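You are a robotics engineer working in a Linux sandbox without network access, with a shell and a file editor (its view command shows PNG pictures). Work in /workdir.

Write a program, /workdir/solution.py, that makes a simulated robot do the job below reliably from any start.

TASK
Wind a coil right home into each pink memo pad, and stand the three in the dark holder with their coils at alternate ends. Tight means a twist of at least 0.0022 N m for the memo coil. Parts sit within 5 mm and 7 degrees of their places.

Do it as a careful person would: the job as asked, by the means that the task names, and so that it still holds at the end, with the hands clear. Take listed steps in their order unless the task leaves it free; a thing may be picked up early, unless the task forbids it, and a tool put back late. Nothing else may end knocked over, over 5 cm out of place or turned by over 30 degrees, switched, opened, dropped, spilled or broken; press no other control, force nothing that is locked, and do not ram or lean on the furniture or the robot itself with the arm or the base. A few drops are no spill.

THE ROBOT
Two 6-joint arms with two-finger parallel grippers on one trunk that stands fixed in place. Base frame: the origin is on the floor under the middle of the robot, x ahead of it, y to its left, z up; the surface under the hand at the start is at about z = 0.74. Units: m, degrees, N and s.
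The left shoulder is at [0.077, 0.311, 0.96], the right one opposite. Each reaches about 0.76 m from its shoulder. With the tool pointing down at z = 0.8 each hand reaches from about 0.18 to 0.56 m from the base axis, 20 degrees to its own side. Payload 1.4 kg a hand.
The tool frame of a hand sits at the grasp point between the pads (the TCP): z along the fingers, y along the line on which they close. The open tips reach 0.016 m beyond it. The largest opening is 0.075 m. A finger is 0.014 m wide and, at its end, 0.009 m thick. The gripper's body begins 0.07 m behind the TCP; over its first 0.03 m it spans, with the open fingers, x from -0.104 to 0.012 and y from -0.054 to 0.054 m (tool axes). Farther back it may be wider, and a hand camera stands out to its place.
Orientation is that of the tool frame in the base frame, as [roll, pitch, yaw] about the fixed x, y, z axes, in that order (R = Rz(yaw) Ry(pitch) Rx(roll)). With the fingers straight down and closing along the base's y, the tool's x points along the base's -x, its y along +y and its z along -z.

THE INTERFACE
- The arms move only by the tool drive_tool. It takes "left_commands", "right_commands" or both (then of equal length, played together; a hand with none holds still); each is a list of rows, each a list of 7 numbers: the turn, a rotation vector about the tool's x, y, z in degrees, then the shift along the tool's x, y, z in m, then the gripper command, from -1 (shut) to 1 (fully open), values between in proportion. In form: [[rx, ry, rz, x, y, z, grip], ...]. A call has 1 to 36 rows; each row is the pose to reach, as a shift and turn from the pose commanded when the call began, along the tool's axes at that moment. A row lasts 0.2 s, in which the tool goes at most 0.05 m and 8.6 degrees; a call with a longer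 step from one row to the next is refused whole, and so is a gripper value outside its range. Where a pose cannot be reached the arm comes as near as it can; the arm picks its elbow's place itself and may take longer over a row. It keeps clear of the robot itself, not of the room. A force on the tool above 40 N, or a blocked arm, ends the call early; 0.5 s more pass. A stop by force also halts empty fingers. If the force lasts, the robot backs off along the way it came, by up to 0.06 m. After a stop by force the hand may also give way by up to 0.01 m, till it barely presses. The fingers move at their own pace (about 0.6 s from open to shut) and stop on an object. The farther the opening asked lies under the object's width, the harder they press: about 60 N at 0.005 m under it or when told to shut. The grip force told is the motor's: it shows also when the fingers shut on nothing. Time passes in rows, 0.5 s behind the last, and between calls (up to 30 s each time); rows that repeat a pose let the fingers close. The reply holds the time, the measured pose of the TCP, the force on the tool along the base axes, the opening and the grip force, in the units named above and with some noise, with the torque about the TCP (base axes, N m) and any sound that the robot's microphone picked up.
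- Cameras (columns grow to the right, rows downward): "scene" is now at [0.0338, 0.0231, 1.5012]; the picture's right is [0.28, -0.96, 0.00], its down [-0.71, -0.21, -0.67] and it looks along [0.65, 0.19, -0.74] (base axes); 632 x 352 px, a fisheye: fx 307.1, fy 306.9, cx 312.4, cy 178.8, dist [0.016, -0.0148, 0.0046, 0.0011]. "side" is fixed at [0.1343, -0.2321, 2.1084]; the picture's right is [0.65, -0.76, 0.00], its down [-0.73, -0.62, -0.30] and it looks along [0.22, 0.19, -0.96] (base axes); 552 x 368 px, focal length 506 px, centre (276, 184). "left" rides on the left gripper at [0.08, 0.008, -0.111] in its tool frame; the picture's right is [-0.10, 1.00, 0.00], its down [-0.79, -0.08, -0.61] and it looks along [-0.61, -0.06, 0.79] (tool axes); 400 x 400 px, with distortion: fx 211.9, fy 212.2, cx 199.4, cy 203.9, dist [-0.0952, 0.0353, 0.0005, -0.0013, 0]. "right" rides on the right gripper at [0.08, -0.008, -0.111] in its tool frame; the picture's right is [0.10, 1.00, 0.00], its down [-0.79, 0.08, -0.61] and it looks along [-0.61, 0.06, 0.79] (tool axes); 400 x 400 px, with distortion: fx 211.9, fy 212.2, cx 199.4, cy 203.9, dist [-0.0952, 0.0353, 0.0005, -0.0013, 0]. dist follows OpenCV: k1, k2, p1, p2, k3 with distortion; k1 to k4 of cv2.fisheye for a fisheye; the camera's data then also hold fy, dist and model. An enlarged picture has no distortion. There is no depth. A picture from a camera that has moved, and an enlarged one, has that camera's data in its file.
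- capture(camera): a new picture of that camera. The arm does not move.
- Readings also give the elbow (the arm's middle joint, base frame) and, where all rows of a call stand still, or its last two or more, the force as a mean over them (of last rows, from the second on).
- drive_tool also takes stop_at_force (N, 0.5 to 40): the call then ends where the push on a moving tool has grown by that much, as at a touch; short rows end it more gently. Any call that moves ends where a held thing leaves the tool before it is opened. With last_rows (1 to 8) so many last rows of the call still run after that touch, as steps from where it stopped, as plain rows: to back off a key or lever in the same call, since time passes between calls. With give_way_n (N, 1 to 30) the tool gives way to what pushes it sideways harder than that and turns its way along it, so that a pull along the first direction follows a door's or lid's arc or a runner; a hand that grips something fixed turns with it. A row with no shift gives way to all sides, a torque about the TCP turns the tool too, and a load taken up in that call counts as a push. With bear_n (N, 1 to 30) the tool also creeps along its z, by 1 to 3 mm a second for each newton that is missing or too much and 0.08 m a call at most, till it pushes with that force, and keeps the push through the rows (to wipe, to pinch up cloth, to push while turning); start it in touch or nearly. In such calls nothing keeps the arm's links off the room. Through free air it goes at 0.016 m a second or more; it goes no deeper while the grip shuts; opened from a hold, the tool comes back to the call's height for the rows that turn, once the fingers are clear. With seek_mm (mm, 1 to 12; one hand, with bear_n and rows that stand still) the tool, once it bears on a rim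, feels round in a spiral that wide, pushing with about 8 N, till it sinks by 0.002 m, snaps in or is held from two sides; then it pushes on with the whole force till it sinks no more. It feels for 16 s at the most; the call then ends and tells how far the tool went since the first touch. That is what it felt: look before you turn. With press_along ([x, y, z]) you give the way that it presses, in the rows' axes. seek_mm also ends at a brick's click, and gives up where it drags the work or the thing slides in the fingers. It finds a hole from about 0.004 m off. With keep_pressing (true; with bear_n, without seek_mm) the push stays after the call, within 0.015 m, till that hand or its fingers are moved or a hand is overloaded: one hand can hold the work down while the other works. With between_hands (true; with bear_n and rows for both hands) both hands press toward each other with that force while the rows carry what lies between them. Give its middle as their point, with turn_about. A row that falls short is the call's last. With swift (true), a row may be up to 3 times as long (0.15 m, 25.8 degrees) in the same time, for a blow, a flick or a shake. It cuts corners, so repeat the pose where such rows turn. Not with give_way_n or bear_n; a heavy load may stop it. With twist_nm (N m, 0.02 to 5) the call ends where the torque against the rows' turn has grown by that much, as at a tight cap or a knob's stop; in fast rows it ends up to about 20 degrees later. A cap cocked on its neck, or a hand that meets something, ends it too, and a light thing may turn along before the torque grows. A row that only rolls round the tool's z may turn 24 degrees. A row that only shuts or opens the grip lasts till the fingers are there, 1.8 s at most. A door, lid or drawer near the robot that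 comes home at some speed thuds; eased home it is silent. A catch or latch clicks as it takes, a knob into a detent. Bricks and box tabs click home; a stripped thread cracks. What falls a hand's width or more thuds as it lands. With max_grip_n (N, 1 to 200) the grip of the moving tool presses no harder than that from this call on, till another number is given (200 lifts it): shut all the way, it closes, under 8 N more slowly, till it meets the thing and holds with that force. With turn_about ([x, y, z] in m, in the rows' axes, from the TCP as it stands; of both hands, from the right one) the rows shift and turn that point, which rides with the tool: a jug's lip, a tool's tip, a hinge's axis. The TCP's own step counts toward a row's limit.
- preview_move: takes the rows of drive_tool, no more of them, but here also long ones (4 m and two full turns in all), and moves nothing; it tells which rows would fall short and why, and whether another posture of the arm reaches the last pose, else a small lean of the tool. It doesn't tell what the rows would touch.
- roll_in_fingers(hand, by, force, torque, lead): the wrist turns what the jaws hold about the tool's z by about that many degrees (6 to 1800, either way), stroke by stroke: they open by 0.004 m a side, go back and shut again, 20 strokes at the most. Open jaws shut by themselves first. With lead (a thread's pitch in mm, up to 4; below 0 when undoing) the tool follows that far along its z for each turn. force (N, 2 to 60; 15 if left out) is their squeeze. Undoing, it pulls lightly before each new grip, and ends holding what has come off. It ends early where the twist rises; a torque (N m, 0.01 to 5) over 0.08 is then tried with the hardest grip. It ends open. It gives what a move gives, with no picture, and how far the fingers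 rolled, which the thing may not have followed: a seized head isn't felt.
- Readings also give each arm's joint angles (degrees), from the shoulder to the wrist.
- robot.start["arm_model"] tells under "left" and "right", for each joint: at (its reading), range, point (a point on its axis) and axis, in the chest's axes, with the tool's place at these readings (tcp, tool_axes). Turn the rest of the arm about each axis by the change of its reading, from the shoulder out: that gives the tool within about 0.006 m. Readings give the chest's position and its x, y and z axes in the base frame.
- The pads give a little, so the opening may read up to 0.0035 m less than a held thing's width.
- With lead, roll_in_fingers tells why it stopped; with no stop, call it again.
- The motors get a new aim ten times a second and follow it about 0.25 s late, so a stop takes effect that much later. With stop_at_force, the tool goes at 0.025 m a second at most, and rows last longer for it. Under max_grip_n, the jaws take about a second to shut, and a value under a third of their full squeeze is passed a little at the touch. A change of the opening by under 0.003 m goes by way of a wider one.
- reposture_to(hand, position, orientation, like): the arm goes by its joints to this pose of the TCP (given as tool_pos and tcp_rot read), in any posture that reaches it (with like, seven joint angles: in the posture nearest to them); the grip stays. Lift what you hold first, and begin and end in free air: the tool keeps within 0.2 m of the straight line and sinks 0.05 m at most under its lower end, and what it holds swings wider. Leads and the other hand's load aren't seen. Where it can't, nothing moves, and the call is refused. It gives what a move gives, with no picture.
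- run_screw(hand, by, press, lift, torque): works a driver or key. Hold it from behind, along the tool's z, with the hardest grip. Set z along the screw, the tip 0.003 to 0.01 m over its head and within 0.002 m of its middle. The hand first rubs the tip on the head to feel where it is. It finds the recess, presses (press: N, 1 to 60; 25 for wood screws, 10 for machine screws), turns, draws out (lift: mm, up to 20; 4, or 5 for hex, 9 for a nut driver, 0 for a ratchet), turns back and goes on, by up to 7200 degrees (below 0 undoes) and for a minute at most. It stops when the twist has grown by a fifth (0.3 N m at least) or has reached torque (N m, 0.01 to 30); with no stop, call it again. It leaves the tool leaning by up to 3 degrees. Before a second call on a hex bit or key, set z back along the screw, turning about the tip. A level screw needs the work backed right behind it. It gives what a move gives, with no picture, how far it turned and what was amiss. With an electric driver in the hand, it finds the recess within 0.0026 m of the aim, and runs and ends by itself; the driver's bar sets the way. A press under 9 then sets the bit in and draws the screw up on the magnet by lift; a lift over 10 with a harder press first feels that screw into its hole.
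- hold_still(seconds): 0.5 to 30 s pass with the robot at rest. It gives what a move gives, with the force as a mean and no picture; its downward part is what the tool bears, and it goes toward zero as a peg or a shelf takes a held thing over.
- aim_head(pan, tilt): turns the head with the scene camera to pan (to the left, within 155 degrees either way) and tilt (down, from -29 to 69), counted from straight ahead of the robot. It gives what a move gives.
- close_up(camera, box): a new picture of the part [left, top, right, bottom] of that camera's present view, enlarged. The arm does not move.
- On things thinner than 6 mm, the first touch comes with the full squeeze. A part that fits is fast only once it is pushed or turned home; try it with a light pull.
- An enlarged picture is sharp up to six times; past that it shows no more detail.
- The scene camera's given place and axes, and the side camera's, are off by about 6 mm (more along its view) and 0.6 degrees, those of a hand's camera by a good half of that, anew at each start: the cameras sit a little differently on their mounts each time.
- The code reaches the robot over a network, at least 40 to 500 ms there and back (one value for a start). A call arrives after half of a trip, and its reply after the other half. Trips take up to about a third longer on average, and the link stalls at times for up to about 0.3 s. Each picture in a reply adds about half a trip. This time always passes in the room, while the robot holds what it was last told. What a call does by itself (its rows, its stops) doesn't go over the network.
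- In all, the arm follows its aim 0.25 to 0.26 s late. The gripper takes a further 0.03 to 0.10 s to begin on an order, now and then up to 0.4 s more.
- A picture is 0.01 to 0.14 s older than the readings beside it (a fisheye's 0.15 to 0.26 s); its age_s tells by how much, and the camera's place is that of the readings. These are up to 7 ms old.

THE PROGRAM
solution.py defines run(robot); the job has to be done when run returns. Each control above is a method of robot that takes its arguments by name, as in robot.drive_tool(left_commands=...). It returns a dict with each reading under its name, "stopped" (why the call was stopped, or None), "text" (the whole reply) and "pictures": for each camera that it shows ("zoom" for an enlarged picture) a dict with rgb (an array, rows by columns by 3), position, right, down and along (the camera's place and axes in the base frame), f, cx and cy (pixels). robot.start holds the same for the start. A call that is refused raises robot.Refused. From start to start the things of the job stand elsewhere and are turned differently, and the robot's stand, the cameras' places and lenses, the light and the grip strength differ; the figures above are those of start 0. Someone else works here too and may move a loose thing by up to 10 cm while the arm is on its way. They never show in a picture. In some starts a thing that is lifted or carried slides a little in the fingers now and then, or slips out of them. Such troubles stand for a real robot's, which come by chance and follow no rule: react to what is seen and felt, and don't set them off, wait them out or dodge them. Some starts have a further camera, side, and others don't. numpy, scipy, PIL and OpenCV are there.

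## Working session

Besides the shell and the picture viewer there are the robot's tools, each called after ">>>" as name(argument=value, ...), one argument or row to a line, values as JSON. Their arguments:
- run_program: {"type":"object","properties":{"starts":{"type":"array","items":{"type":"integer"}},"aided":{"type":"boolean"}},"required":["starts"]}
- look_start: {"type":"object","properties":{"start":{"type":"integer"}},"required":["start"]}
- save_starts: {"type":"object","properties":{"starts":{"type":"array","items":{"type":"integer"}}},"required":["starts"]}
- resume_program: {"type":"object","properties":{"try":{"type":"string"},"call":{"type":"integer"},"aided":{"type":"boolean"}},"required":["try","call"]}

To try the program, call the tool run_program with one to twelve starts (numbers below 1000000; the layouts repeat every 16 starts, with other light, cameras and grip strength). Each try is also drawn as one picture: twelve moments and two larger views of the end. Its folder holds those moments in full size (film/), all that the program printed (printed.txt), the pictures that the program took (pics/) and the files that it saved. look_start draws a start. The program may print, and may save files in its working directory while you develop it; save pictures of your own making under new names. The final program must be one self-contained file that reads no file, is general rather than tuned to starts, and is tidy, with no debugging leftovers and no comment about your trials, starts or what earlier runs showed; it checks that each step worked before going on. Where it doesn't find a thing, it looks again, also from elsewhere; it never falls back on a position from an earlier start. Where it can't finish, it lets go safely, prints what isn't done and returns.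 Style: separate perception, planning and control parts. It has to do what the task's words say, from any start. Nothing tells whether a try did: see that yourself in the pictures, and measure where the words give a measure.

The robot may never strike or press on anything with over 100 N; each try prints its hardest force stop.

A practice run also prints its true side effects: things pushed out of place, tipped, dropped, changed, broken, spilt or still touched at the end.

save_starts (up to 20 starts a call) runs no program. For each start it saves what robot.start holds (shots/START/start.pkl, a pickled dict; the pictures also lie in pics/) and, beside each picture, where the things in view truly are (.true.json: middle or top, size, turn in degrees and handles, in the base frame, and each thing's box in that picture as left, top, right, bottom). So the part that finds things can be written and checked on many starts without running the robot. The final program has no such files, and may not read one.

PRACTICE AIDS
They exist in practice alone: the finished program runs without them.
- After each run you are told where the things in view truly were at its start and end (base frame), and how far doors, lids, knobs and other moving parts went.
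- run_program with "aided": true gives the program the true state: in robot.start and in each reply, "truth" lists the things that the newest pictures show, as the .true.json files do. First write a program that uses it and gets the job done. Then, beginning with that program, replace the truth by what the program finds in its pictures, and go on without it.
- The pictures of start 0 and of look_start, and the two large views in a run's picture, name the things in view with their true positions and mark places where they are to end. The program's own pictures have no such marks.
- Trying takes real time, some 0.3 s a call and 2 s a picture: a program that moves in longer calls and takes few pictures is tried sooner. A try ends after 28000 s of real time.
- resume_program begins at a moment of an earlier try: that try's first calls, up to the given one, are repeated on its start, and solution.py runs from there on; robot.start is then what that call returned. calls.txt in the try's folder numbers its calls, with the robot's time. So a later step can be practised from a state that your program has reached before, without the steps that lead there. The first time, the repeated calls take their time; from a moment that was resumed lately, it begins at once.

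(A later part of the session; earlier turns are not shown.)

>>> run_program(
  starts=[16,17,18,19,20,21,26,29,30,31,39,42],
  aided=true,
)

```text
start 16: the program ran to its end; ended at 1892 s after 792 calls; force stops 0; side effects: none; picture: runs/034_start16/film.png
truly, at the start (base frame, m): punched memo pad middle [0.515, -0.025, 0.781], turned 0.0 degrees; punched memo pad middle [0.515, 0.03, 0.781], turned 0.0 degrees; punched memo pad middle [0.515, 0.085, 0.781], turned 0.0 degrees; memo coil middle [0.475, 0.2, 0.79], turned -90.0 degrees; memo coil middle [0.525, 0.2, 0.79], turned -90.0 degrees; memo coil middle [0.575, 0.2, 0.79], turned -90.0 degrees
truly, at the end (base frame, m): punched memo pad middle [0.514, -0.304, 0.781], turned -1.0 degrees; punched memo pad middle [0.517, -0.27, 0.781], turned 180.0 degrees; punched memo pad middle [0.514, -0.236, 0.781], turned 0.0 degrees; memo coil middle [0.47, -0.304, 0.792], turned -81.0 degrees; memo coil middle [0.561, -0.27, 0.792], turned 110.0 degrees; memo coil middle [0.47, -0.236, 0.792], turned -38.0 degrees
Trying again: injected drop
Trying again: injected drop
Trying again: injected drop
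Done: three bound pads stand in the holder.
real 2463 s

start 17: the program ran to its end; ended at 1824 s after 830 calls; force stops 0; side effects: none; picture: runs/034_start17/film.png
truly, at the start (base frame, m): punched memo pad middle [0.515, -0.025, 0.781], turned 0.0 degrees; punched memo pad middle [0.515, 0.03, 0.781], turned 0.0 degrees; punched memo pad middle [0.515, 0.085, 0.781], turned 0.0 degrees; memo coil middle [0.475, 0.2, 0.79], turned -90.0 degrees; memo coil middle [0.525, 0.2, 0.79], turned -90.0 degrees; memo coil middle [0.575, 0.2, 0.79], turned -90.0 degrees; leaflet middle [0.74, -0.173, 0.873], turned -88.0 degrees
truly, at the end (base frame, m): punched memo pad middle [0.516, -0.305, 0.781], turned 0.0 degrees; punched memo pad middle [0.514, -0.271, 0.781], turned 180.0 degrees; punched memo pad middle [0.516, -0.236, 0.781], turned -1.0 degrees; memo coil middle [0.472, -0.305, 0.792], turned -80.0 degrees; memo coil middle [0.558, -0.271, 0.792], turned 110.0 degrees; memo coil middle [0.472, -0.235, 0.792], turned -71.0 degrees
Trying again: injected drop
Trying again: injected drop
Trying again: injected drop
Trying again: the right arm was stopped: stopped in row 18 (right hand): the held thing left the tool; the commanded pose is now the measured one
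Done: three bound pads stand in the holder.
real 2497 s

start 18: the program ran to its end; ended at 1647 s after 654 calls; force stops 0; side effects: none; picture: runs/034_start18/film.png
truly, at the start (base frame, m): punched memo pad middle [0.515, 0.025, 0.781], turned 0.0 degrees; punched memo pad middle [0.515, 0.08, 0.781], turned 0.0 degrees; punched memo pad middle [0.515, 0.135, 0.781], turned 0.0 degrees; memo coil middle [0.475, 0.25, 0.79], turned -90.0 degrees; memo coil middle [0.525, 0.25, 0.79], turned -90.0 degrees; memo coil middle [0.575, 0.25, 0.79], turned -90.0 degrees
truly, at the end (base frame, m): punched memo pad middle [0.514, -0.254, 0.781], turned 0.0 degrees; punched memo pad middle [0.436, -0.211, 0.788], turned 177.0 degrees; punched memo pad middle [0.514, -0.186, 0.781], turned 0.0 degrees; memo coil middle [0.47, -0.254, 0.792], turned -70.0 degrees; memo coil middle [0.468, -0.213, 0.821], turned 105.0 degrees; memo coil middle [0.47, -0.186, 0.792], turned -50.0 degrees
Trying again: injected slip
Trying again: injected slip
Trying again: injected slide
Trying again: pad 2 was not found
Trying again: pad 2 was not found
Trying again: pad 2 was not found
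Giving up: pad 2 was not found
Not done: coil 1 is not known to be wound home into pad 1; coil 2 is not known to be wound home into pad 2; pad 2 does not stand in its place in the holder; coil 3 is not known to be wound home into pad 3
real 2411 s

start 19: the program ran to its end; ended at 1502 s after 611 calls; force stops 0; side effects: none; picture: runs/034_start19/film.png
truly, at the start (base frame, m): punched memo pad middle [0.515, 0.075, 0.781], turned 0.0 degrees; punched memo pad middle [0.515, 0.13, 0.781], turned 0.0 degrees; punched memo pad middle [0.515, 0.185, 0.781], turned 0.0 degrees; memo coil middle [0.475, 0.3, 0.79], turned -90.0 degrees; memo coil middle [0.525, 0.3, 0.79], turned -90.0 degrees; memo coil middle [0.575, 0.3, 0.79], turned -90.0 degrees
truly, at the end (base frame, m): punched memo pad middle [0.513, -0.204, 0.781], turned -1.0 degrees; punched memo pad middle [0.516, -0.17, 0.781], turned 179.0 degrees; punched memo pad middle [0.515, -0.136, 0.781], turned -1.0 degrees; memo coil middle [0.469, -0.203, 0.792], turned -70.0 degrees; memo coil middle [0.56, -0.171, 0.792], turned 109.0 degrees; memo coil middle [0.471, -0.136, 0.792], turned -69.0 degrees
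Trying again: injected slip
Trying again: injected slip
Trying again: injected drop
Done: three bound pads stand in the holder.
real 2138 s

start 20: the program ran to its end; ended at 1660 s after 698 calls; force stops 0; side effects: none; picture: runs/034_start20/film.png
truly, at the start (base frame, m): punched memo pad middle [0.515, 0.025, 0.781], turned 0.0 degrees; punched memo pad middle [0.515, 0.08, 0.781], turned 0.0 degrees; punched memo pad middle [0.515, 0.135, 0.781], turned 0.0 degrees; memo coil middle [0.475, 0.25, 0.79], turned -90.0 degrees; memo coil middle [0.525, 0.25, 0.79], turned -90.0 degrees; memo coil middle [0.575, 0.25, 0.79], turned -90.0 degrees
truly, at the end (base frame, m): punched memo pad middle [0.514, -0.254, 0.781], turned -1.0 degrees; punched memo pad middle [0.516, -0.22, 0.781], turned 179.0 degrees; punched memo pad middle [0.514, -0.186, 0.781], turned -1.0 degrees; memo coil middle [0.47, -0.253, 0.792], turned -71.0 degrees; memo coil middle [0.56, -0.221, 0.792], turned 109.0 degrees; memo coil middle [0.47, -0.185, 0.792], turned -71.0 degrees
Trying again: injected drop
Trying again: injected drop
Trying again: injected slip
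Done: three bound pads stand in the holder.
real 2262 s

start 21: the program ran to its end; ended at 1445 s after 622 calls; force stops 0; side effects: none; picture: runs/034_start21/film.png
truly, at the start (base frame, m): punched memo pad middle [0.515, 0.025, 0.781], turned 0.0 degrees; punched memo pad middle [0.515, 0.08, 0.781], turned 0.0 degrees; punched memo pad middle [0.515, 0.135, 0.781], turned 0.0 degrees; memo coil middle [0.475, 0.25, 0.79], turned -90.0 degrees; memo coil middle [0.525, 0.25, 0.79], turned -90.0 degrees; memo coil middle [0.575, 0.25, 0.79], turned -90.0 degrees
truly, at the end (base frame, m): punched memo pad middle [0.514, -0.254, 0.781], turned -1.0 degrees; punched memo pad middle [0.515, -0.22, 0.781], turned 179.0 degrees; punched memo pad middle [0.514, -0.186, 0.781], turned -1.0 degrees; memo coil middle [0.47, -0.253, 0.792], turned -70.0 degrees; memo coil middle [0.559, -0.221, 0.792], turned 112.0 degrees; memo coil middle [0.47, -0.185, 0.792], turned -71.0 degrees
Trying again: injected drop
Trying again: injected slip
Trying again: injected slip
Done: three bound pads stand in the holder.
real 2101 s

start 26: the program ran to its end; ended at 1563 s after 648 calls; force stops 0; side effects: none; picture: runs/034_start26/film.png
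truly, at the start (base frame, m): punched memo pad middle [0.465, 0.125, 0.781], turned 0.0 degrees; punched memo pad middle [0.465, 0.18, 0.781], turned 0.0 degrees; punched memo pad middle [0.465, 0.235, 0.781], turned 0.0 degrees; memo coil middle [0.425, 0.35, 0.79], turned -90.0 degrees; memo coil middle [0.475, 0.35, 0.79], turned -90.0 degrees; memo coil middle [0.525, 0.35, 0.79], turned -90.0 degrees
truly, at the end (base frame, m): punched memo pad middle [0.465, -0.154, 0.781], turned -1.0 degrees; punched memo pad middle [0.466, -0.12, 0.781], turned 179.0 degrees; punched memo pad middle [0.463, -0.086, 0.781], turned -1.0 degrees; memo coil middle [0.421, -0.153, 0.792], turned -70.0 degrees; memo coil middle [0.51, -0.121, 0.792], turned 110.0 degrees; memo coil middle [0.419, -0.086, 0.792], turned -70.0 degrees
Trying again: injected slip
Trying again: injected drop
Trying again: injected slip
Done: three bound pads stand in the holder.
real 2162 s

start 29: the program ran to its end; ended at 1656 s after 600 calls; force stops 0; side effects: none; picture: runs/034_start29/film.png
truly, at the start (base frame, m): punched memo pad middle [0.465, 0.125, 0.781], turned 0.0 degrees; punched memo pad middle [0.465, 0.18, 0.781], turned 0.0 degrees; punched memo pad middle [0.465, 0.235, 0.781], turned 0.0 degrees; memo coil middle [0.425, 0.35, 0.79], turned -90.0 degrees; memo coil middle [0.475, 0.35, 0.79], turned -90.0 degrees; memo coil middle [0.525, 0.35, 0.79], turned -90.0 degrees
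truly, at the end (base frame, m): punched memo pad middle [0.462, -0.154, 0.781], turned -1.0 degrees; punched memo pad middle [0.464, -0.12, 0.781], turned 179.0 degrees; punched memo pad middle [0.465, -0.086, 0.781], turned 0.0 degrees; memo coil middle [0.418, -0.153, 0.792], turned -70.0 degrees; memo coil middle [0.508, -0.121, 0.792], turned 109.0 degrees; memo coil middle [0.421, -0.085, 0.792], turned -70.0 degrees
Trying again: injected slip
Trying again: injected slip
Trying again: injected slip
Done: three bound pads stand in the holder.
real 2193 s

start 30: the program ran to its end; ended at 1618 s after 666 calls; force stops 0; side effects: none; picture: runs/034_start30/film.png
truly, at the start (base frame, m): punched memo pad middle [0.515, 0.075, 0.781], turned 0.0 degrees; punched memo pad middle [0.515, 0.13, 0.781], turned 0.0 degrees; punched memo pad middle [0.515, 0.185, 0.781], turned 0.0 degrees; memo coil middle [0.475, 0.3, 0.79], turned -90.0 degrees; memo coil middle [0.525, 0.3, 0.79], turned -90.0 degrees; memo coil middle [0.575, 0.3, 0.79], turned -90.0 degrees
truly, at the end (base frame, m): punched memo pad middle [0.515, -0.204, 0.781], turned -1.0 degrees; punched memo pad middle [0.516, -0.17, 0.781], turned 179.0 degrees; punched memo pad middle [0.513, -0.136, 0.781], turned -1.0 degrees; memo coil middle [0.471, -0.203, 0.792], turned -69.0 degrees; memo coil middle [0.56, -0.171, 0.792], turned 112.0 degrees; memo coil middle [0.469, -0.136, 0.792], turned -71.0 degrees
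Trying again: injected slip
Trying again: injected slip
Trying again: injected slip
Done: three bound pads stand in the holder.
real 2341 s

start 31: the program ran to its end; ended at 1759 s after 759 calls; force stops 0; side effects: none; picture: runs/034_start31/film.png
truly, at the start (base frame, m): punched memo pad middle [0.465, 0.125, 0.781], turned 0.0 degrees; punched memo pad middle [0.465, 0.18, 0.781], turned 0.0 degrees; punched memo pad middle [0.465, 0.235, 0.781], turned 0.0 degrees; memo coil middle [0.425, 0.35, 0.79], turned -90.0 degrees; memo coil middle [0.475, 0.35, 0.79], turned -90.0 degrees; memo coil middle [0.525, 0.35, 0.79], turned -90.0 degrees
truly, at the end (base frame, m): punched memo pad middle [0.464, -0.154, 0.781], turned -1.0 degrees; punched memo pad middle [0.466, -0.12, 0.781], turned 179.0 degrees; punched memo pad middle [0.465, -0.086, 0.781], turned -1.0 degrees; memo coil middle [0.42, -0.153, 0.792], turned -70.0 degrees; memo coil middle [0.51, -0.121, 0.792], turned 110.0 degrees; memo coil middle [0.421, -0.086, 0.792], turned -71.0 degrees
Trying again: injected drop
Trying again: the right hand did not get to where it was sent
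Trying again: injected slip
Trying again: injected drop
Done: three bound pads stand in the holder.
real 2444 s

start 39: the program ran to its end; ended at 1479 s after 628 calls; force stops 0; side effects: none; picture: runs/034_start39/film.png
truly, at the start (base frame, m): punched memo pad middle [0.515, 0.025, 0.781], turned 0.0 degrees; punched memo pad middle [0.515, 0.08, 0.781], turned 0.0 degrees; punched memo pad middle [0.515, 0.135, 0.781], turned 0.0 degrees; memo coil middle [0.475, 0.25, 0.79], turned -90.0 degrees; memo coil middle [0.525, 0.25, 0.79], turned -90.0 degrees; memo coil middle [0.575, 0.25, 0.79], turned -90.0 degrees
truly, at the end (base frame, m): punched memo pad middle [0.514, -0.254, 0.781], turned -1.0 degrees; punched memo pad middle [0.515, -0.22, 0.781], turned 179.0 degrees; punched memo pad middle [0.512, -0.186, 0.781], turned -1.0 degrees; memo coil middle [0.47, -0.253, 0.792], turned -70.0 degrees; memo coil middle [0.559, -0.221, 0.792], turned 106.0 degrees; memo coil middle [0.468, -0.186, 0.792], turned -70.0 degrees
Trying again: injected slip
Trying again: injected drop
Trying again: injected slip
Done: three bound pads stand in the holder.
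real 2139 s

start 42: the program ran to its end; ended at 2086 s after 761 calls; force stops 0; side effects: none; picture: runs/034_start42/film.png
truly, at the start (base frame, m): punched memo pad middle [0.465, 0.125, 0.781], turned 0.0 degrees; punched memo pad middle [0.465, 0.18, 0.781], turned 0.0 degrees; punched memo pad middle [0.465, 0.235, 0.781], turned 0.0 degrees; memo coil middle [0.425, 0.35, 0.79], turned -90.0 degrees; memo coil middle [0.475, 0.35, 0.79], turned -90.0 degrees; memo coil middle [0.525, 0.35, 0.79], turned -90.0 degrees
truly, at the end (base frame, m): punched memo pad middle [0.464, -0.154, 0.781], turned 0.0 degrees; punched memo pad middle [0.464, -0.12, 0.781], turned 180.0 degrees; punched memo pad middle [0.462, -0.086, 0.781], turned -1.0 degrees; memo coil middle [0.42, -0.154, 0.792], turned -70.0 degrees; memo coil middle [0.508, -0.12, 0.792], turned 110.0 degrees; memo coil middle [0.418, -0.085, 0.792], turned -73.0 degrees
Trying again: injected drop
Trying again: injected slip
Trying again: injected drop
Done: three bound pads stand in the holder.
real 2579 s
```

```bash
cd /workdir && ls runs/034_start18/ runs/034_start18/film | head -40 | tr '\n' ' '; echo; grep -n -B6 -A14 "FAULT" runs/034_start18/log.txt | tail -30 | cut -c1-170; echo ------; grep -n -B8 -A3 "left the tool" runs/034_start17/log.txt | cut -c1-170 | head -30
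```

```text
runs/034_start18/: calls.txt film film.png log.txt pics printed.txt snaps.pkl solution.py tape.pkl  runs/034_start18/film: 00_0s.png 01_44s.png 02_107s.png 03_177s.png 04_294s.png 05_459s.png 06_644s.png 07_846s.png 08_997s.png 09_1188s.png 10_1399s.png 11_1647s.png 
1140-      drive right 15 deg [-0.06 -0.04 -0.24] mm [ 2.32  1.03 -3.09] [-0.32 -0.3  -0.36] 0.0138 
1141-      #473 capture {'camera': 'scene'}
1142-      #474 close_up {'camera': 'scene', 'box': [315, 148, 439, 272]}
1143-        truth  pad [0.514, -0.254, 0.781] y0.0 t0 f0.752;  pad [0.516, 0.08, 0.781] y-1.0 t0 f0.752;  pad [0.394, -0.188, 0.769] y1.0 t0 f0.74; coil [0.47, -0.254, 0
1144-   search pad 3 [ 388.07 -188.41  736.41] -3.0000000000000004 True
1145-      #475 close_up {'camera': 'scene', 'box': [345, 187, 415, 258]}
1146-        truth  pad [0.514, -0.254, 0.781] y0.0 t0 f0.752;  pad [0.516, 0.08, 0.781] y-1.0 t0 f0.752;  pad [0.394, -0.188, 0.769] y1.0 t0 f0.74; coil [0.47, -0.254, 0
1147-      fit [71 56 52] [110  95  52] deg [-0.26  0.07  3.24] mm [-1.9  -1.45  0.25]
--
1473-      fit [ 26  88 114] [ 67  95 135] deg [-0.18  0.28  0.17] mm [-0.16 -0.23 -0.87]
1474-      fit [14 87  0] [79 95  4] deg [-0.22 -0.2   0.23] mm [ 0.96 -0.22  0.39]
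1475-   see pad 2 deg [0.46 0.08 0.17] mm [-0.26  0.13 -1.01]
1476-      drive right 11 deg [-0.22 -0.15 -0.19] mm [ 0.55 -0.44  0.13] [-0.4  0.3  0.8] 0.0284 
1477-      drive right 2 deg [-0.22 -0.15  0.01] mm [ 0.25 -0.04 -0.27] [0.05 0.12 0.13] 0.0074 
1478-      drive right 10 deg [-0.13  0.17 -0.11] mm [-0.21 -2.2  -2.14] [ 0.3  0.3 -0.9] 0.0074 
1479:FAULT slip pad 2 20 24 [ 0.45 -0.22  0.82 -0.58 19.75 -0.12]
1480-      drive right 17 deg [-0.07 -0.08  0.1 ] mm [0.43 0.57 0.37] [-1.2 -0.6  0.3] 0.0074 
1481-      drive right 8 deg [ 0.13  0.53 -0.07] mm [-0.65  3.05 -2.15] [-1.4 -0.2 -0.1] 0.0136 
1482-      drive right 4 deg [ 0.21  0.22 -0.04] mm [ 0.65  2.75 -2.25] [0.5  0.29 2.22] 0.0133 
1483-      drive right 4 deg [ 0.21  0.22 -0.14] mm [ 1.04  2.54 -0.86] [-0.9   0.11  0.84] 0.0133 
1484-      drive right 4 deg [ 0.29  0.02 -0.1 ] mm [1.72 2.44 0.34] [ 0.1  -0.01  3.25] 0.0133 
1485-      drive right 4 deg [ 0.27 -0.38 -0.1 ] mm [2.61 2.64 1.74] [0.63 0.37 5.86] 0.0133 
1486-      drive right 2 deg [ 0.01  0.04 -0.21] mm [ 1.31  2.14 -0.26] [ 0.27 -0.22  1.18] 0.0272 
1487-      drive right 8 deg [0.01 0.19 0.19] mm [0.42 1.62 0.05] [-0.3  0.3  0.3] 0.0272 
1488-      drive left 4 deg [-0.26 -0.14  0.35] mm [-0.9  -0.96  1.74] [-0.99 -0.18 -0.4 ] 0.0215 
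1489-      drive right 15 deg [0.05 0.12 0.04] mm [-1.47  0.98  0.6 ] [ 0.38 -0.4  -0.13] 0.0272 
1490-      #571 capture {'camera': 'scene'}
1491-      #572 close_up {'camera': 'scene', 'box': [324, 134, 445, 255]}
1492-        truth  pad [0.514, -0.254, 0.781] y0.0 t0 f0.752;  pad [0.436, -0.211, 0.788] y177.0 t32 f0.74;  pad [0.514, -0.186, 0.781] y0.0 t0 f0.752; coil [0.47, -0.25
1493-   search pad 2 [ 434.56 -216.89  736.28] -6.000000000000001 True
------
1987-   plain 2.0
1988-   plain 2.0
1989-   coil [83] [85]
1990-   see coil 1 deg [-0.88 -0.36 20.  ] mm [ 3.31 -0.94  1.1 ]
1991-   coil on thread deg [-0.89 -0.01 24.59] mm [ 3.31 -0.9   3.72]
1992-      drive right 9 deg [-0.7  -0.29 -0.32] mm [-0.63 -2.46  3.2 ] [ 0.2 -0.2  0.5] 0.0282 
1993-      drive right 2 deg [-0.7  -0.16 -0.18] mm [-1.25 -3.01  3.02] [-0.8  0.8  0. ] 0.0282 
1994-      drive right 2 deg [-0.49  0.18  0.05] mm [-1.45 -2.51  2.22] [-0.11 -0.26  0.07] 0.0142 
1995:      drive right 22 deg [ 1.15 -2.58 41.03] mm [-5.09  8.5   3.06] [ 1.   0.8 -0.7] 0.0 stopped in row 18 (right hand): the held thing left the tool; the commanded 
1996-      drive right 2 deg [-0.47 -0.17  0.  ] mm [-0.7 -0.8 -0.2] [1.08 0.09 0.13] 0.0142 
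1997-      drive right 8 deg [-0.03 -0.22  0.04] mm [-0.42 -0.83 -1.  ] [-0.1 -0.2 -0.7] 0.0142 
1998-bind coil 1 pad 1 Strokes(lean=15, first=90, last=-110)
```

View /workdir/runs/034_start18/film.png

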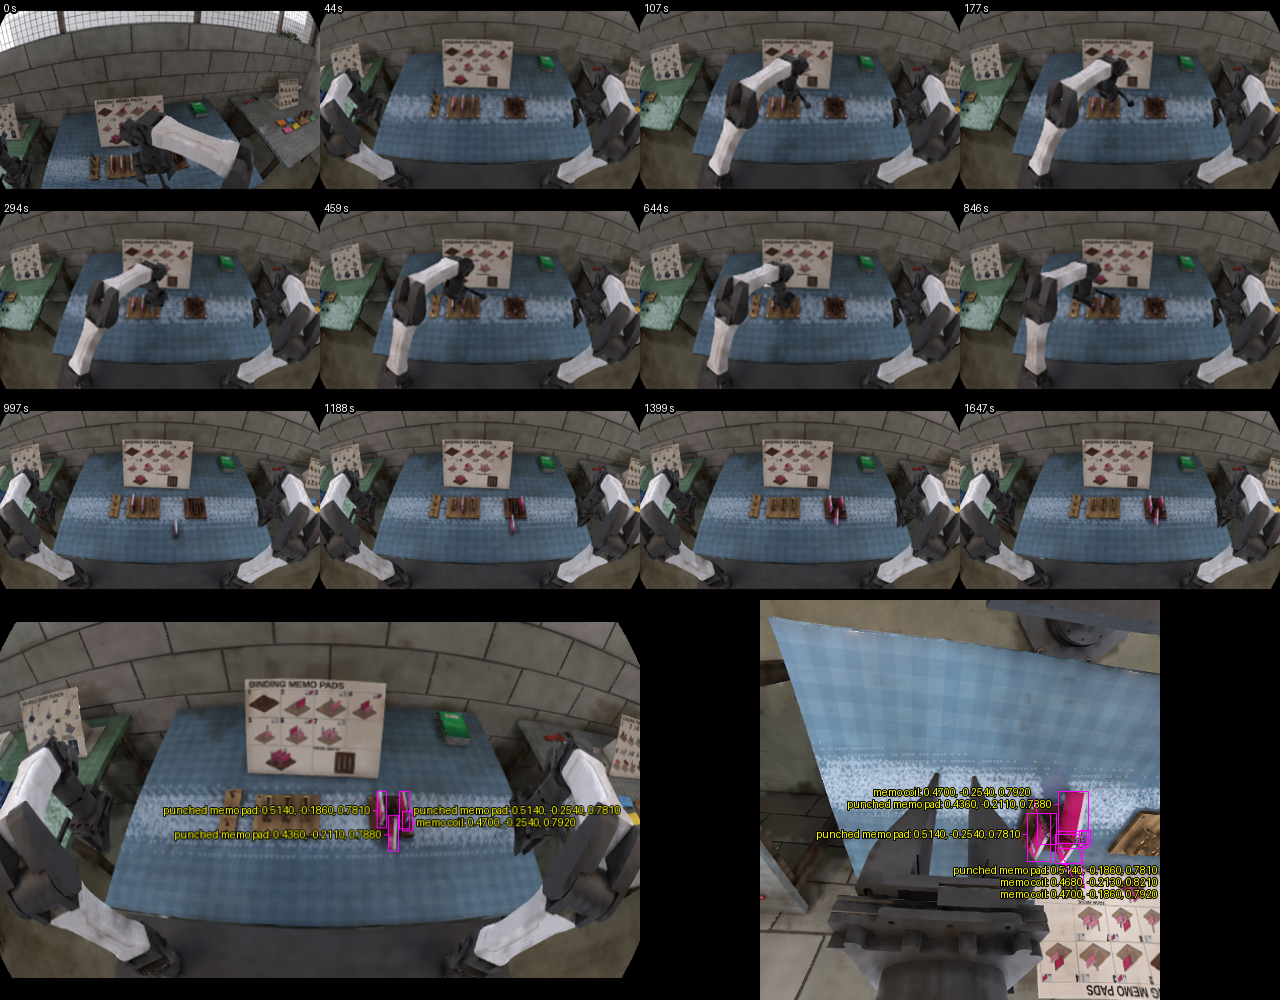

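```bash
cd /workdir && cat slides.py | head -40; echo ----; cat inhand.py | head -40; echo ----; grep -l "left the tool" runs/*/log.txt runs/*/printed.txt 2>/dev/null | tr '\n' ' '
```

```text
import sys,pickle,numpy as np,glob,re
from scipy.spatial.transform import Rotation as R
for d in sys.argv[1:]:
  for f in sorted(glob.glob(f'runs/{d}*/tape.pkl'),key=lambda s:int(re.search(r'start(\d+)',s).group(1))):
    t=pickle.load(open(f,'rb')); out=[]
    for hand in ('left','right'):
        cur=None
        for i,(n,kw,r) in enumerate(t):
            rows=kw.get(hand+'_commands')
            if not rows or 'truth' not in r: continue
            shut=rows[-1][-1]==-1; p=np.array(r[hand+'_tool_pos'])
            if not shut:
                if cur and cur['zmax']-cur['z0']>0.02: out.append(f"{cur['k'][0]}{cur['d']*1e3:.0f}" + (f"@{cur['at']}" if cur['at'] else ''))
                cur=None; continue
            k=cur['k'] if cur else ('pad' if r[hand+'_finger_gap']<0.011 else 'coil')
            c=[x for x in r['truth'] if k in x['name'] and np.linalg.norm(np.array(x['centre'][:2])-p[:2])<0.022]
            if not c: continue
            rel=c[0]['centre'][2]-p[2]
            if cur is None: cur=dict(k=k,rel=rel,z0=p[2],zmax=p[2],d=0,at=None,i=i)
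            cur['zmax']=max(cur['zmax'],p[2])
            if abs(rel-cur['rel'])>abs(cur['d']): cur['d']=rel-cur['rel']
            if abs(cur['d'])>0.004 and not cur['at']: cur['at']=i-cur['i']
    print(f[5:16],' '.join(out))
----
"""inhand.py RUN... : in-hand fits with the reversed grip against the truth"""
import sys, rp, prog, io, numpy as np
from prog import *
for run in sys.argv[1:]:
    out=[]
    for i,m,a,make in rp.snaps(run):
        if m!='see_pad' or a[0]!='pad 2': continue
        eyes,sight,truth=make(); w=eyes.world
        if w.bearer('pad 2')!='right' or truth is None or sight.camera!='right': continue
        rel=inverse(w.pose('pad 2'))@w.pose('right')
        if abs(hand_terms(rel)[3])<90: continue
        pads=[x for x in truth if 'pad' in x['name']]
        if len(pads)!=3: continue
        prog._LOGF[0]=io.StringIO()
        t0=np.array(rp.tape(run)[0][2]['truth'][1]['centre']) if not out else t0
        bias=w.pose('holder')[:3,3]-(t0+(0,-0.3,-0.029))
        before=carry(w.pose('pad 2'),(0,0,.029))-bias-pads[1]['centre']
        ok=eyes.see_pad(sight,*a)
        e=carry(w.pose('pad 2'),(0,0,.029))-bias-pads[1]['centre']
        out.append("%s%d,%d,%d"%('' if ok else 'X',*np.rint(e*1e3)))
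    print(run[:3],run[9:],' '.join(out),flush=True)
----
runs/020_start31/log.txt runs/021_start36/log.txt runs/023_start36/log.txt runs/024_start36/log.txt runs/027_start5/log.txt runs/028_start18/log.txt runs/028_start20/log.txt runs/028_start21/log.txt runs/028_start30/log.txt runs/034_start17/log.txt runs/020_start31/printed.txt runs/021_start36/printed.txt runs/023_start36/printed.txt runs/024_start36/printed.txt runs/027_start5/printed.txt runs/028_start18/printed.txt runs/028_start20/printed.txt runs/028_start21/printed.txt runs/028_start30/printed.txt runs/034_start17/printed.txt 
```

```bash
cd /workdir && python3 slides.py 020 021 030 033 2>&1 | cut -c1-140; for r in 020_start31 021_start36 027_start5; do grep -h -B3 "left the tool" runs/$r/log.txt | cut -c1-150 | head -5; grep -h "FAULT" runs/$r/log.txt | head -2; echo; done
```

```text
020_start25 c-3 c-2 c-1 p-3 p-8@2 p-12@1 p2 p2
020_start27 c-2 c-1 c1 p-1 p-1 p4@10 p4@10 p3 p3
020_start28 c-3 c-3 c-8@2 p-17@1 p-1 p-3 p1 p2
020_start29 c-0
020_start30 c-2 c1 c2 p-1 p-1 p-9@1 p-18@2 p-7@2 p-1
020_start31 
020_start32 c-2 c-1
020_start33 c-3
020_start35 c-1 c1 c1 p1 p-1 p1 p3 p3 p3
021_start37 c-3 c-2 c1 p-1 p-2 p-2 p3 p3 p3
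021_start39 c-2 c-1 c3 p1 p1 p-4@12 p2 p2
021_start42 c-1 c1 c1 p-2 p-6@2 p-13@1 p3 p2 p4
030_start6/ c-2 c-1 c1 p-1 p1 p1 p2 p2
030_start7/ c2 c2 c4 p-1 p-1 p2 p2 p2
030_start8/ c-3 c-2 c-1 p-5@2 p-2 p-2 p3 p-3
030_start9/ c-3 c-1 c-2 p-2 p-1 p3 p4 p4@2
030_start11 c-2 c-1 c-1 p-2 p-8@2 p3 p-9@2 p3
030_start12 c-5@5 c-3 c-2 p-2 p-1 p3 p1 p2
030_start25 c-3 c-2 c-1 p-2 p-0 p-3 p3 p-6@1
030_start27 c-2 c-2 c1 p-2 p-5@2 p4 p-5@2 p3
030_start38 c-2 c1 c1 p4@134 p-3 p-3 p-3 p-4
030_start41 c-4@5 c-1 c-1 p-2 p-1 p3 p4 p4@17
030_start43 c-2 c-1 c1 p-1 p-1 p3 p3 p3
030_start44 c-5@8 c-3 c-2 p-2 p-1 p3 p1 p2
033_start0/ c-3 c-2 c1 p-1 p2 p4 p2 p2
033_start1/ c-4@16 c-2 c-1 p-1 p-4@2 p2 p-5@32 p3
033_start2/ c-3 c-1 c-1 p-1 p-1 p-1 p3 p-3
033_start3/ c-1 c1 c2 p2 p1 p1 p3 p3 p3
033_start4/ c-3 c-2 c-1 p0 p1 p1 p2 p2
033_start10 c-1 c1 c1 p-2 p-3 p-3 p4 p2 p2
033_start13 c-2 c-0 c1 p-4 p-5@2 p-4@2 p1 p2 p2
033_start14 c-1 c-1 c2 p-1 p-2 p-1 p2 p2 p3
033_start15 c-1 c1 c1 p-20@1 p-3 p-3 p2 p2 p-1
033_start25 c-3 c-2 c-1 p-1 p-1 p-10@1 p3 p4@12
033_start28 c-5@8 c-4@8 c-1 p-5@2 p-6@2 p-3 p-3 p1
033_start38 c-2 c-1 c1 p-1 p-1 p1 p2 p2
      drive left 2 deg [-0.03  0.09  0.  ] mm [-0.38 -0.4  -1.46] [ 0.25  0.06 -0.5 ] 0.0242 
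      drive left 4 deg [-0. -0.  0.] mm [ 0.72 -0.2  -0.56] [-0.02  0.2  -0.04] 0.0138 
bind coil 1 pad 1 Strokes(lean=15, first=80, last=-120)
      drive left 22 deg [  3.36   0.88 -15.3 ] mm [  2.78 180.65 -43.19] [ 1.1  0.4 -0.4] 0.0001 stopped in row 7 (left hand): the held thing left the

      drive right 2 deg [ 0.03  0.12 -0.07] mm [-0.17  0.58  1.31] [ 0.5 -0.3  0.9] 0.0276 
      drive right 2 deg [ 0.03  0.12 -0.07] mm [0.13 0.58 1.11] [-0.1  -0.24  0.04] 0.0076 
      drive right 10 deg [-0.12  0.08  0.02] mm [-0.29  0.45 -1.46] [ 1.5  0.5 -1. ] 0.0076 
      drive right 16 deg [-1.42 -1.26 49.98] mm [-15.49 123.95   0.19] [-0.4  1.2  1.2] 0.0 stopped in row 10 (right hand): the held thing left the to

      drive left 10 deg [-0.03 -0.05 -0.01] mm [-0.88 -0.32  2.62] [-0.9 -0.1  0.3] 0.0701 
      drive left 2 deg [-0.03 -0.05  0.09] mm [-1.12  0.03  2.26] [ 0.7 -0.3  0.5] 0.0701 
      drive left 2 deg [ 0.03  0.07 -0.01] mm [-1.42 -0.17  1.86] [-0.27  0.41  0.64] 0.0571 
      drive left 6 deg [ 0.06  0.13 -0.1 ] mm [-1.77 -0.3  -0.19] [-0.4 -0.2  0.7] 0.0367 stopped in row 6 (left hand): the held thing left the tool; 
--
FAULT tip pad 1 0.861157891944742 20
FAULT slip pad 3 10 19 [ 0.37 -0.16  0.83 -4.65  9.85  0.14]
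```

```bash
cd /workdir && cat runs/020_start31/printed.txt | cut -c1-200 | head; grep -n -v "^ *\(fit\|plain\|#\)" runs/020_start31/log.txt | grep -B22 -A6 "left the tool" | cut -c1-220; grep -c "^def _inject\|injected" runs/020_start31/solution.py
```

```text
FAULT coil_early
Trying again: injected drop
Trying again: the left arm was stopped: stopped in row 7 (left hand): the held thing left the tool; the commanded pose is now the measured one
Trying again: coil 1 was not found
Giving up: coil 1 was not found
Not done: coil 1 is not wound home into pad 1; pad 1 does not stand in its place in the holder; coil 2 is not wound home into pad 2; pad 2 does not stand in its place in the holder; coil 3 is not woun
real 209 s
35:   observe left 249 307 deg [0.29 0.14 0.21] mm [ 1.46  3.53 -0.14]
36:      drive left 15 deg [ 0.02 -0.31  0.3 ] mm [-0.06  0.53 -0.17] [-1.24  0.32 -0.34] 0.0752 
38:   observe left 267 310 deg [-0.01 -0.2  -0.14] mm [-0.48 -2.65  0.96]
39:      drive left 10 deg [ 0.22 -0.04  0.03] mm [-0.13 -0.28  1.22] [ 0.  -0.2 -0.1] 0.0752 
41:   observe left 347 386 deg [-0.08 -0.19  0.07] mm [-0.11 -0.15  0.59]
42:      drive left 13 deg [-0.03  0.02 -0.04] mm [-0.44  0.09 -0.12] [-0.1  0.4  1.3] 0.0752 
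44:   observe left 375 430 deg [ 0.08 -0.17  0.05] mm [-0.93  1.15 -0.26]
45:bind coil 1 pad 1 Strokes(lean=15, first=80, last=-120)
46:      drive left 2 deg [-0.03  0.02 -0.04] mm [-0.24  0.99  0.18] [ 0.35 -0.19  0.  ] 0.0349 
47:      drive left 9 deg [-0.02 -0.18 -0.09] mm [-0.51  0.81  0.67] [-0.8  0.   0.4] 0.0349 
50:        truth  pad [0.465, 0.125, 0.781] y0.0 t0 f0.752;  pad [0.465, 0.18, 0.781] y0.0 t0 f0.752;  pad [0.465, 0.235, 0.781] y0.0 t0 f0.752; coil [0.425, 0.35, 0.79] y-90.0 t0 f0.752; coil [0.475, 0.35, 0.79] y-90.0 
51:   observe left 284 321 deg [-0.2  -0.13  0.09] mm [-0.49  0.73  1.43]
54:   coil [90] [90]
55:   see coil 1 deg [ 0.55 -0.41 10.  ] mm [ 0.14 -0.26  1.44]
56:      drive left 7 deg [-0.18  0.12 -0.  ] mm [0.6  0.49 0.9 ] [0.5 0.1 0. ] 0.0349 
57:      drive left 2 deg [-0.21  0.21 -0.  ] mm [-0.41  0.86 -0.17] [ 0.9  0.3 -0.7] 0.0349 
58:      drive left 2 deg [-0.18  0.12 -0.  ] mm [-0.23  0.45  0.08] [-0.2  1.2 -0.6] 0.0349 
59:      drive left 2 deg [ 0.    0.18 -0.05] mm [-0.33  0.55 -0.02] [-0.1  0.  -0.1] 0.0142 
60:      drive left 3 deg [-0. -0.  0.] mm [-0.18  0.   -1.56] [-1.1 -0.2 -0.6] 0.0142 
61:      drive left 2 deg [-0.03  0.09  0.  ] mm [-0.38 -0.4  -1.46] [ 0.25  0.06 -0.5 ] 0.0242 
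62:      drive left 4 deg [-0. -0.  0.] mm [ 0.72 -0.2  -0.56] [-0.02  0.2  -0.04] 0.0138 
63:bind coil 1 pad 1 Strokes(lean=15, first=80, last=-120)
64:      drive left 22 deg [  3.36   0.88 -15.3 ] mm [  2.78 180.65 -43.19] [ 1.1  0.4 -0.4] 0.0001 stopped in row 7 (left hand): the held thing left the tool; the commanded pose is now the measured one
65:      drive left 2 deg [-0.04  0.09  0.  ] mm [-0.1 -0.3 -0.3] [-0.03 -0.16  0.06] 0.0282 
66:      drive left 8 deg [ 0.  -0.  -0.1] mm [ 0.39 -0.49 -1.68] [ 0.   0.4 -0.5] 0.0282 
67:bind coil 1 pad 1 Strokes(lean=15, first=80, last=-120)
68:      drive left 2 deg [-0.04  0.09 -0.1 ] mm [ 0.59 -0.59 -0.58] [ 0.39  0.01 -0.47] 0.035 
69:      drive left 5 deg [-0.   -0.15  0.1 ] mm [ 0.26 -0.54 -0.17] [-0.8  0.3  1.1] 0.035 
72:        truth  pad [0.465, 0.125, 0.781] y0.0 t0 f0.752;  pad [0.465, 0.18, 0.781] y0.0 t0 f0.752;  pad [0.465, 0.235, 0.781] y0.0 t0 f0.752; coil [0.425, 0.349, 0.79] y5.0 t0 f0.752; coil [0.475, 0.35, 0.79] y-90.0 t
5
```

```bash
cd /workdir && ./final.sh solution.py && cp solution.py final_v2.py && grep -n "inject\|FAULT\|pickle\|RESUME" solution.py; python3 -c "import solution; print(solution.run)"; md5sum solution.py
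```

```text
1892 lines
<function run at 0x7f8173f4a700>
706987e271068e58fc3607d6c8567bfc  solution.py
```

>>> run_program(
  starts=[60,61,62,63,64,65,66,67,68,69,70,71],
)

```text
start 60: the program ran to its end; ended at 1381 s after 537 calls; force stops 0; side effects: none; picture: runs/035_start60/film.png
truly, at the start (base frame, m): punched memo pad middle [0.515, -0.025, 0.781], turned 0.0 degrees; punched memo pad middle [0.515, 0.03, 0.781], turned 0.0 degrees; punched memo pad middle [0.515, 0.085, 0.781], turned 0.0 degrees; memo coil middle [0.475, 0.2, 0.79], turned -90.0 degrees; memo coil middle [0.525, 0.2, 0.79], turned -90.0 degrees; memo coil middle [0.575, 0.2, 0.79], turned -90.0 degrees
truly, at the end (base frame, m): punched memo pad middle [0.514, -0.304, 0.781], turned -1.0 degrees; punched memo pad middle [0.517, -0.27, 0.781], turned 180.0 degrees; punched memo pad middle [0.514, -0.236, 0.781], turned 0.0 degrees; memo coil middle [0.47, -0.304, 0.792], turned -81.0 degrees; memo coil middle [0.561, -0.271, 0.792], turned 112.0 degrees; memo coil middle [0.47, -0.236, 0.792], turned -32.0 degrees
Done: three bound pads stand in the holder.

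start 61: the program ran to its end; ended at 1334 s after 546 calls; force stops 0; side effects: none; picture: runs/035_start61/film.png
truly, at the start (base frame, m): punched memo pad middle [0.465, 0.125, 0.781], turned 0.0 degrees; punched memo pad middle [0.465, 0.18, 0.781], turned 0.0 degrees; punched memo pad middle [0.465, 0.235, 0.781], turned 0.0 degrees; memo coil middle [0.425, 0.35, 0.79], turned -90.0 degrees; memo coil middle [0.475, 0.35, 0.79], turned -90.0 degrees; memo coil middle [0.525, 0.35, 0.79], turned -90.0 degrees
truly, at the end (base frame, m): punched memo pad middle [0.463, -0.154, 0.781], turned 0.0 degrees; punched memo pad middle [0.464, -0.12, 0.781], turned -180.0 degrees; punched memo pad middle [0.463, -0.087, 0.781], turned 0.0 degrees; memo coil middle [0.419, -0.154, 0.792], turned -70.0 degrees; memo coil middle [0.508, -0.12, 0.792], turned 110.0 degrees; memo coil middle [0.419, -0.087, 0.792], turned -65.0 degrees
Done: three bound pads stand in the holder.

start 62: the program ran to its end; ended at 1315 s after 516 calls; force stops 0; side effects: none; picture: runs/035_start62/film.png
truly, at the start (base frame, m): punched memo pad middle [0.515, 0.075, 0.781], turned 0.0 degrees; punched memo pad middle [0.515, 0.13, 0.781], turned 0.0 degrees; punched memo pad middle [0.515, 0.185, 0.781], turned 0.0 degrees; memo coil middle [0.475, 0.3, 0.79], turned -90.0 degrees; memo coil middle [0.525, 0.3, 0.79], turned -90.0 degrees; memo coil middle [0.575, 0.3, 0.79], turned -90.0 degrees
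truly, at the end (base frame, m): punched memo pad middle [0.514, -0.204, 0.781], turned 0.0 degrees; punched memo pad middle [0.516, -0.17, 0.781], turned 180.0 degrees; punched memo pad middle [0.515, -0.136, 0.781], turned 0.0 degrees; memo coil middle [0.47, -0.204, 0.792], turned -70.0 degrees; memo coil middle [0.56, -0.171, 0.792], turned 110.0 degrees; memo coil middle [0.471, -0.136, 0.792], turned -67.0 degrees
Done: three bound pads stand in the holder.

start 63: the program ran to its end; ended at 1281 s after 527 calls; force stops 0; side effects: none; picture: runs/035_start63/film.png
truly, at the start (base frame, m): punched memo pad middle [0.465, 0.125, 0.781], turned 0.0 degrees; punched memo pad middle [0.465, 0.18, 0.781], turned 0.0 degrees; punched memo pad middle [0.465, 0.235, 0.781], turned 0.0 degrees; memo coil middle [0.425, 0.35, 0.79], turned -90.0 degrees; memo coil middle [0.475, 0.35, 0.79], turned -90.0 degrees; memo coil middle [0.525, 0.35, 0.79], turned -90.0 degrees
truly, at the end (base frame, m): punched memo pad middle [0.464, -0.154, 0.781], turned -1.0 degrees; punched memo pad middle [0.466, -0.121, 0.781], turned 180.0 degrees; punched memo pad middle [0.464, -0.086, 0.781], turned 0.0 degrees; memo coil middle [0.42, -0.154, 0.792], turned -61.0 degrees; memo coil middle [0.51, -0.121, 0.792], turned 112.0 degrees; memo coil middle [0.42, -0.086, 0.792], turned -71.0 degrees
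Done: three bound pads stand in the holder.

start 64: the program ran to its end; ended at 1334 s after 543 calls; force stops 0; side effects: none; picture: runs/035_start64/film.png
truly, at the start (base frame, m): punched memo pad middle [0.515, -0.025, 0.781], turned 0.0 degrees; punched memo pad middle [0.515, 0.03, 0.781], turned 0.0 degrees; punched memo pad middle [0.515, 0.085, 0.781], turned 0.0 degrees; memo coil middle [0.475, 0.2, 0.79], turned -90.0 degrees; memo coil middle [0.525, 0.2, 0.79], turned -90.0 degrees; memo coil middle [0.575, 0.2, 0.79], turned -90.0 degrees
truly, at the end (base frame, m): punched memo pad middle [0.514, -0.304, 0.781], turned 0.0 degrees; punched memo pad middle [0.514, -0.271, 0.781], turned 180.0 degrees; punched memo pad middle [0.514, -0.236, 0.781], turned 0.0 degrees; memo coil middle [0.47, -0.304, 0.792], turned -90.0 degrees; memo coil middle [0.558, -0.271, 0.792], turned 111.0 degrees; memo coil middle [0.47, -0.236, 0.792], turned -31.0 degrees
Done: three bound pads stand in the holder.

start 65: the program ran to its end; ended at 1412 s after 528 calls; force stops 0; side effects: none; picture: runs/035_start65/film.png
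truly, at the start (base frame, m): punched memo pad middle [0.515, -0.025, 0.781], turned 0.0 degrees; punched memo pad middle [0.515, 0.03, 0.781], turned 0.0 degrees; punched memo pad middle [0.515, 0.085, 0.781], turned 0.0 degrees; memo coil middle [0.475, 0.2, 0.79], turned -90.0 degrees; memo coil middle [0.525, 0.2, 0.79], turned -90.0 degrees; memo coil middle [0.575, 0.2, 0.79], turned -90.0 degrees; leaflet middle [0.74, -0.173, 0.873], turned -88.0 degrees
truly, at the end (base frame, m): punched memo pad middle [0.515, -0.304, 0.781], turned 0.0 degrees; punched memo pad middle [0.516, -0.271, 0.781], turned 180.0 degrees; punched memo pad middle [0.514, -0.237, 0.781], turned 0.0 degrees; memo coil middle [0.471, -0.305, 0.792], turned -80.0 degrees; memo coil middle [0.56, -0.271, 0.792], turned 111.0 degrees; memo coil middle [0.47, -0.237, 0.792], turned -69.0 degrees
Done: three bound pads stand in the holder.

start 66: the program ran to its end; ended at 1351 s after 565 calls; force stops 0; side effects: none; picture: runs/035_start66/film.png
truly, at the start (base frame, m): punched memo pad middle [0.515, 0.025, 0.781], turned 0.0 degrees; punched memo pad middle [0.515, 0.08, 0.781], turned 0.0 degrees; punched memo pad middle [0.515, 0.135, 0.781], turned 0.0 degrees; memo coil middle [0.475, 0.25, 0.79], turned -90.0 degrees; memo coil middle [0.525, 0.25, 0.79], turned -90.0 degrees; memo coil middle [0.575, 0.25, 0.79], turned -90.0 degrees
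truly, at the end (base frame, m): punched memo pad middle [0.515, -0.254, 0.781], turned 0.0 degrees; punched memo pad middle [0.515, -0.221, 0.781], turned 180.0 degrees; punched memo pad middle [0.514, -0.186, 0.781], turned 0.0 degrees; memo coil middle [0.471, -0.254, 0.792], turned -69.0 degrees; memo coil middle [0.559, -0.221, 0.792], turned 113.0 degrees; memo coil middle [0.47, -0.186, 0.792], turned -70.0 degrees
Done: three bound pads stand in the holder.

start 67: the program ran to its end; ended at 1339 s after 530 calls; force stops 0; side effects: none; picture: runs/035_start67/film.png
truly, at the start (base frame, m): punched memo pad middle [0.515, 0.075, 0.781], turned 0.0 degrees; punched memo pad middle [0.515, 0.13, 0.781], turned 0.0 degrees; punched memo pad middle [0.515, 0.185, 0.781], turned 0.0 degrees; memo coil middle [0.475, 0.3, 0.79], turned -90.0 degrees; memo coil middle [0.525, 0.3, 0.79], turned -90.0 degrees; memo coil middle [0.575, 0.3, 0.79], turned -90.0 degrees
truly, at the end (base frame, m): punched memo pad middle [0.514, -0.204, 0.781], turned 0.0 degrees; punched memo pad middle [0.516, -0.171, 0.781], turned 180.0 degrees; punched memo pad middle [0.514, -0.136, 0.781], turned 0.0 degrees; memo coil middle [0.47, -0.204, 0.792], turned -64.0 degrees; memo coil middle [0.56, -0.171, 0.792], turned 110.0 degrees; memo coil middle [0.47, -0.136, 0.792], turned -70.0 degrees
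Done: three bound pads stand in the holder.

start 68: the program ran to its end; ended at 1474 s after 519 calls; force stops 0; side effects: none; picture: runs/035_start68/film.png
truly, at the start (base frame, m): punched memo pad middle [0.515, 0.025, 0.781], turned 0.0 degrees; punched memo pad middle [0.515, 0.08, 0.781], turned 0.0 degrees; punched memo pad middle [0.515, 0.135, 0.781], turned 0.0 degrees; memo coil middle [0.475, 0.25, 0.79], turned -90.0 degrees; memo coil middle [0.525, 0.25, 0.79], turned -90.0 degrees; memo coil middle [0.575, 0.25, 0.79], turned -90.0 degrees
truly, at the end (base frame, m): punched memo pad middle [0.515, -0.254, 0.781], turned 0.0 degrees; punched memo pad middle [0.516, -0.22, 0.781], turned -180.0 degrees; punched memo pad middle [0.514, -0.186, 0.781], turned 0.0 degrees; memo coil middle [0.471, -0.254, 0.792], turned -70.0 degrees; memo coil middle [0.56, -0.22, 0.792], turned 111.0 degrees; memo coil middle [0.47, -0.185, 0.792], turned -69.0 degrees
Done: three bound pads stand in the holder.

start 69: the program ran to its end; ended at 1354 s after 569 calls; force stops 0; side effects: none; picture: runs/035_start69/film.png
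truly, at the start (base frame, m): punched memo pad middle [0.515, 0.025, 0.781], turned 0.0 degrees; punched memo pad middle [0.515, 0.08, 0.781], turned 0.0 degrees; punched memo pad middle [0.515, 0.135, 0.781], turned 0.0 degrees; memo coil middle [0.475, 0.25, 0.79], turned -90.0 degrees; memo coil middle [0.525, 0.25, 0.79], turned -90.0 degrees; memo coil middle [0.575, 0.25, 0.79], turned -90.0 degrees
truly, at the end (base frame, m): punched memo pad middle [0.514, -0.254, 0.781], turned 0.0 degrees; punched memo pad middle [0.516, -0.22, 0.781], turned -180.0 degrees; punched memo pad middle [0.514, -0.186, 0.781], turned 0.0 degrees; memo coil middle [0.47, -0.254, 0.792], turned -70.0 degrees; memo coil middle [0.56, -0.22, 0.792], turned 111.0 degrees; memo coil middle [0.47, -0.186, 0.792], turned -69.0 degrees
Done: three bound pads stand in the holder.

start 70: the program ran to its end; ended at 1282 s after 531 calls; force stops 0; side effects: none; picture: runs/035_start70/film.png
truly, at the start (base frame, m): punched memo pad middle [0.515, 0.025, 0.781], turned 0.0 degrees; punched memo pad middle [0.515, 0.08, 0.781], turned 0.0 degrees; punched memo pad middle [0.515, 0.135, 0.781], turned 0.0 degrees; memo coil middle [0.475, 0.25, 0.79], turned -90.0 degrees; memo coil middle [0.525, 0.25, 0.79], turned -90.0 degrees; memo coil middle [0.575, 0.25, 0.79], turned -90.0 degrees
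truly, at the end (base frame, m): punched memo pad middle [0.513, -0.254, 0.781], turned 0.0 degrees; punched memo pad middle [0.515, -0.221, 0.781], turned -180.0 degrees; punched memo pad middle [0.514, -0.186, 0.781], turned 0.0 degrees; memo coil middle [0.469, -0.254, 0.792], turned -70.0 degrees; memo coil middle [0.559, -0.221, 0.792], turned 111.0 degrees; memo coil middle [0.47, -0.186, 0.792], turned -71.0 degrees
Done: three bound pads stand in the holder.

start 71: the program ran to its end; ended at 1276 s after 514 calls; force stops 0; side effects: none; picture: runs/035_start71/film.png
truly, at the start (base frame, m): punched memo pad middle [0.515, 0.025, 0.781], turned 0.0 degrees; punched memo pad middle [0.515, 0.08, 0.781], turned 0.0 degrees; punched memo pad middle [0.515, 0.135, 0.781], turned 0.0 degrees; memo coil middle [0.475, 0.25, 0.79], turned -90.0 degrees; memo coil middle [0.525, 0.25, 0.79], turned -90.0 degrees; memo coil middle [0.575, 0.25, 0.79], turned -90.0 degrees
truly, at the end (base frame, m): punched memo pad middle [0.515, -0.254, 0.781], turned 0.0 degrees; punched memo pad middle [0.517, -0.221, 0.781], turned 180.0 degrees; punched memo pad middle [0.514, -0.186, 0.781], turned 0.0 degrees; memo coil middle [0.471, -0.254, 0.792], turned -67.0 degrees; memo coil middle [0.561, -0.221, 0.792], turned 111.0 degrees; memo coil middle [0.47, -0.186, 0.792], turned -69.0 degrees
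Done: three bound pads stand in the holder.
```

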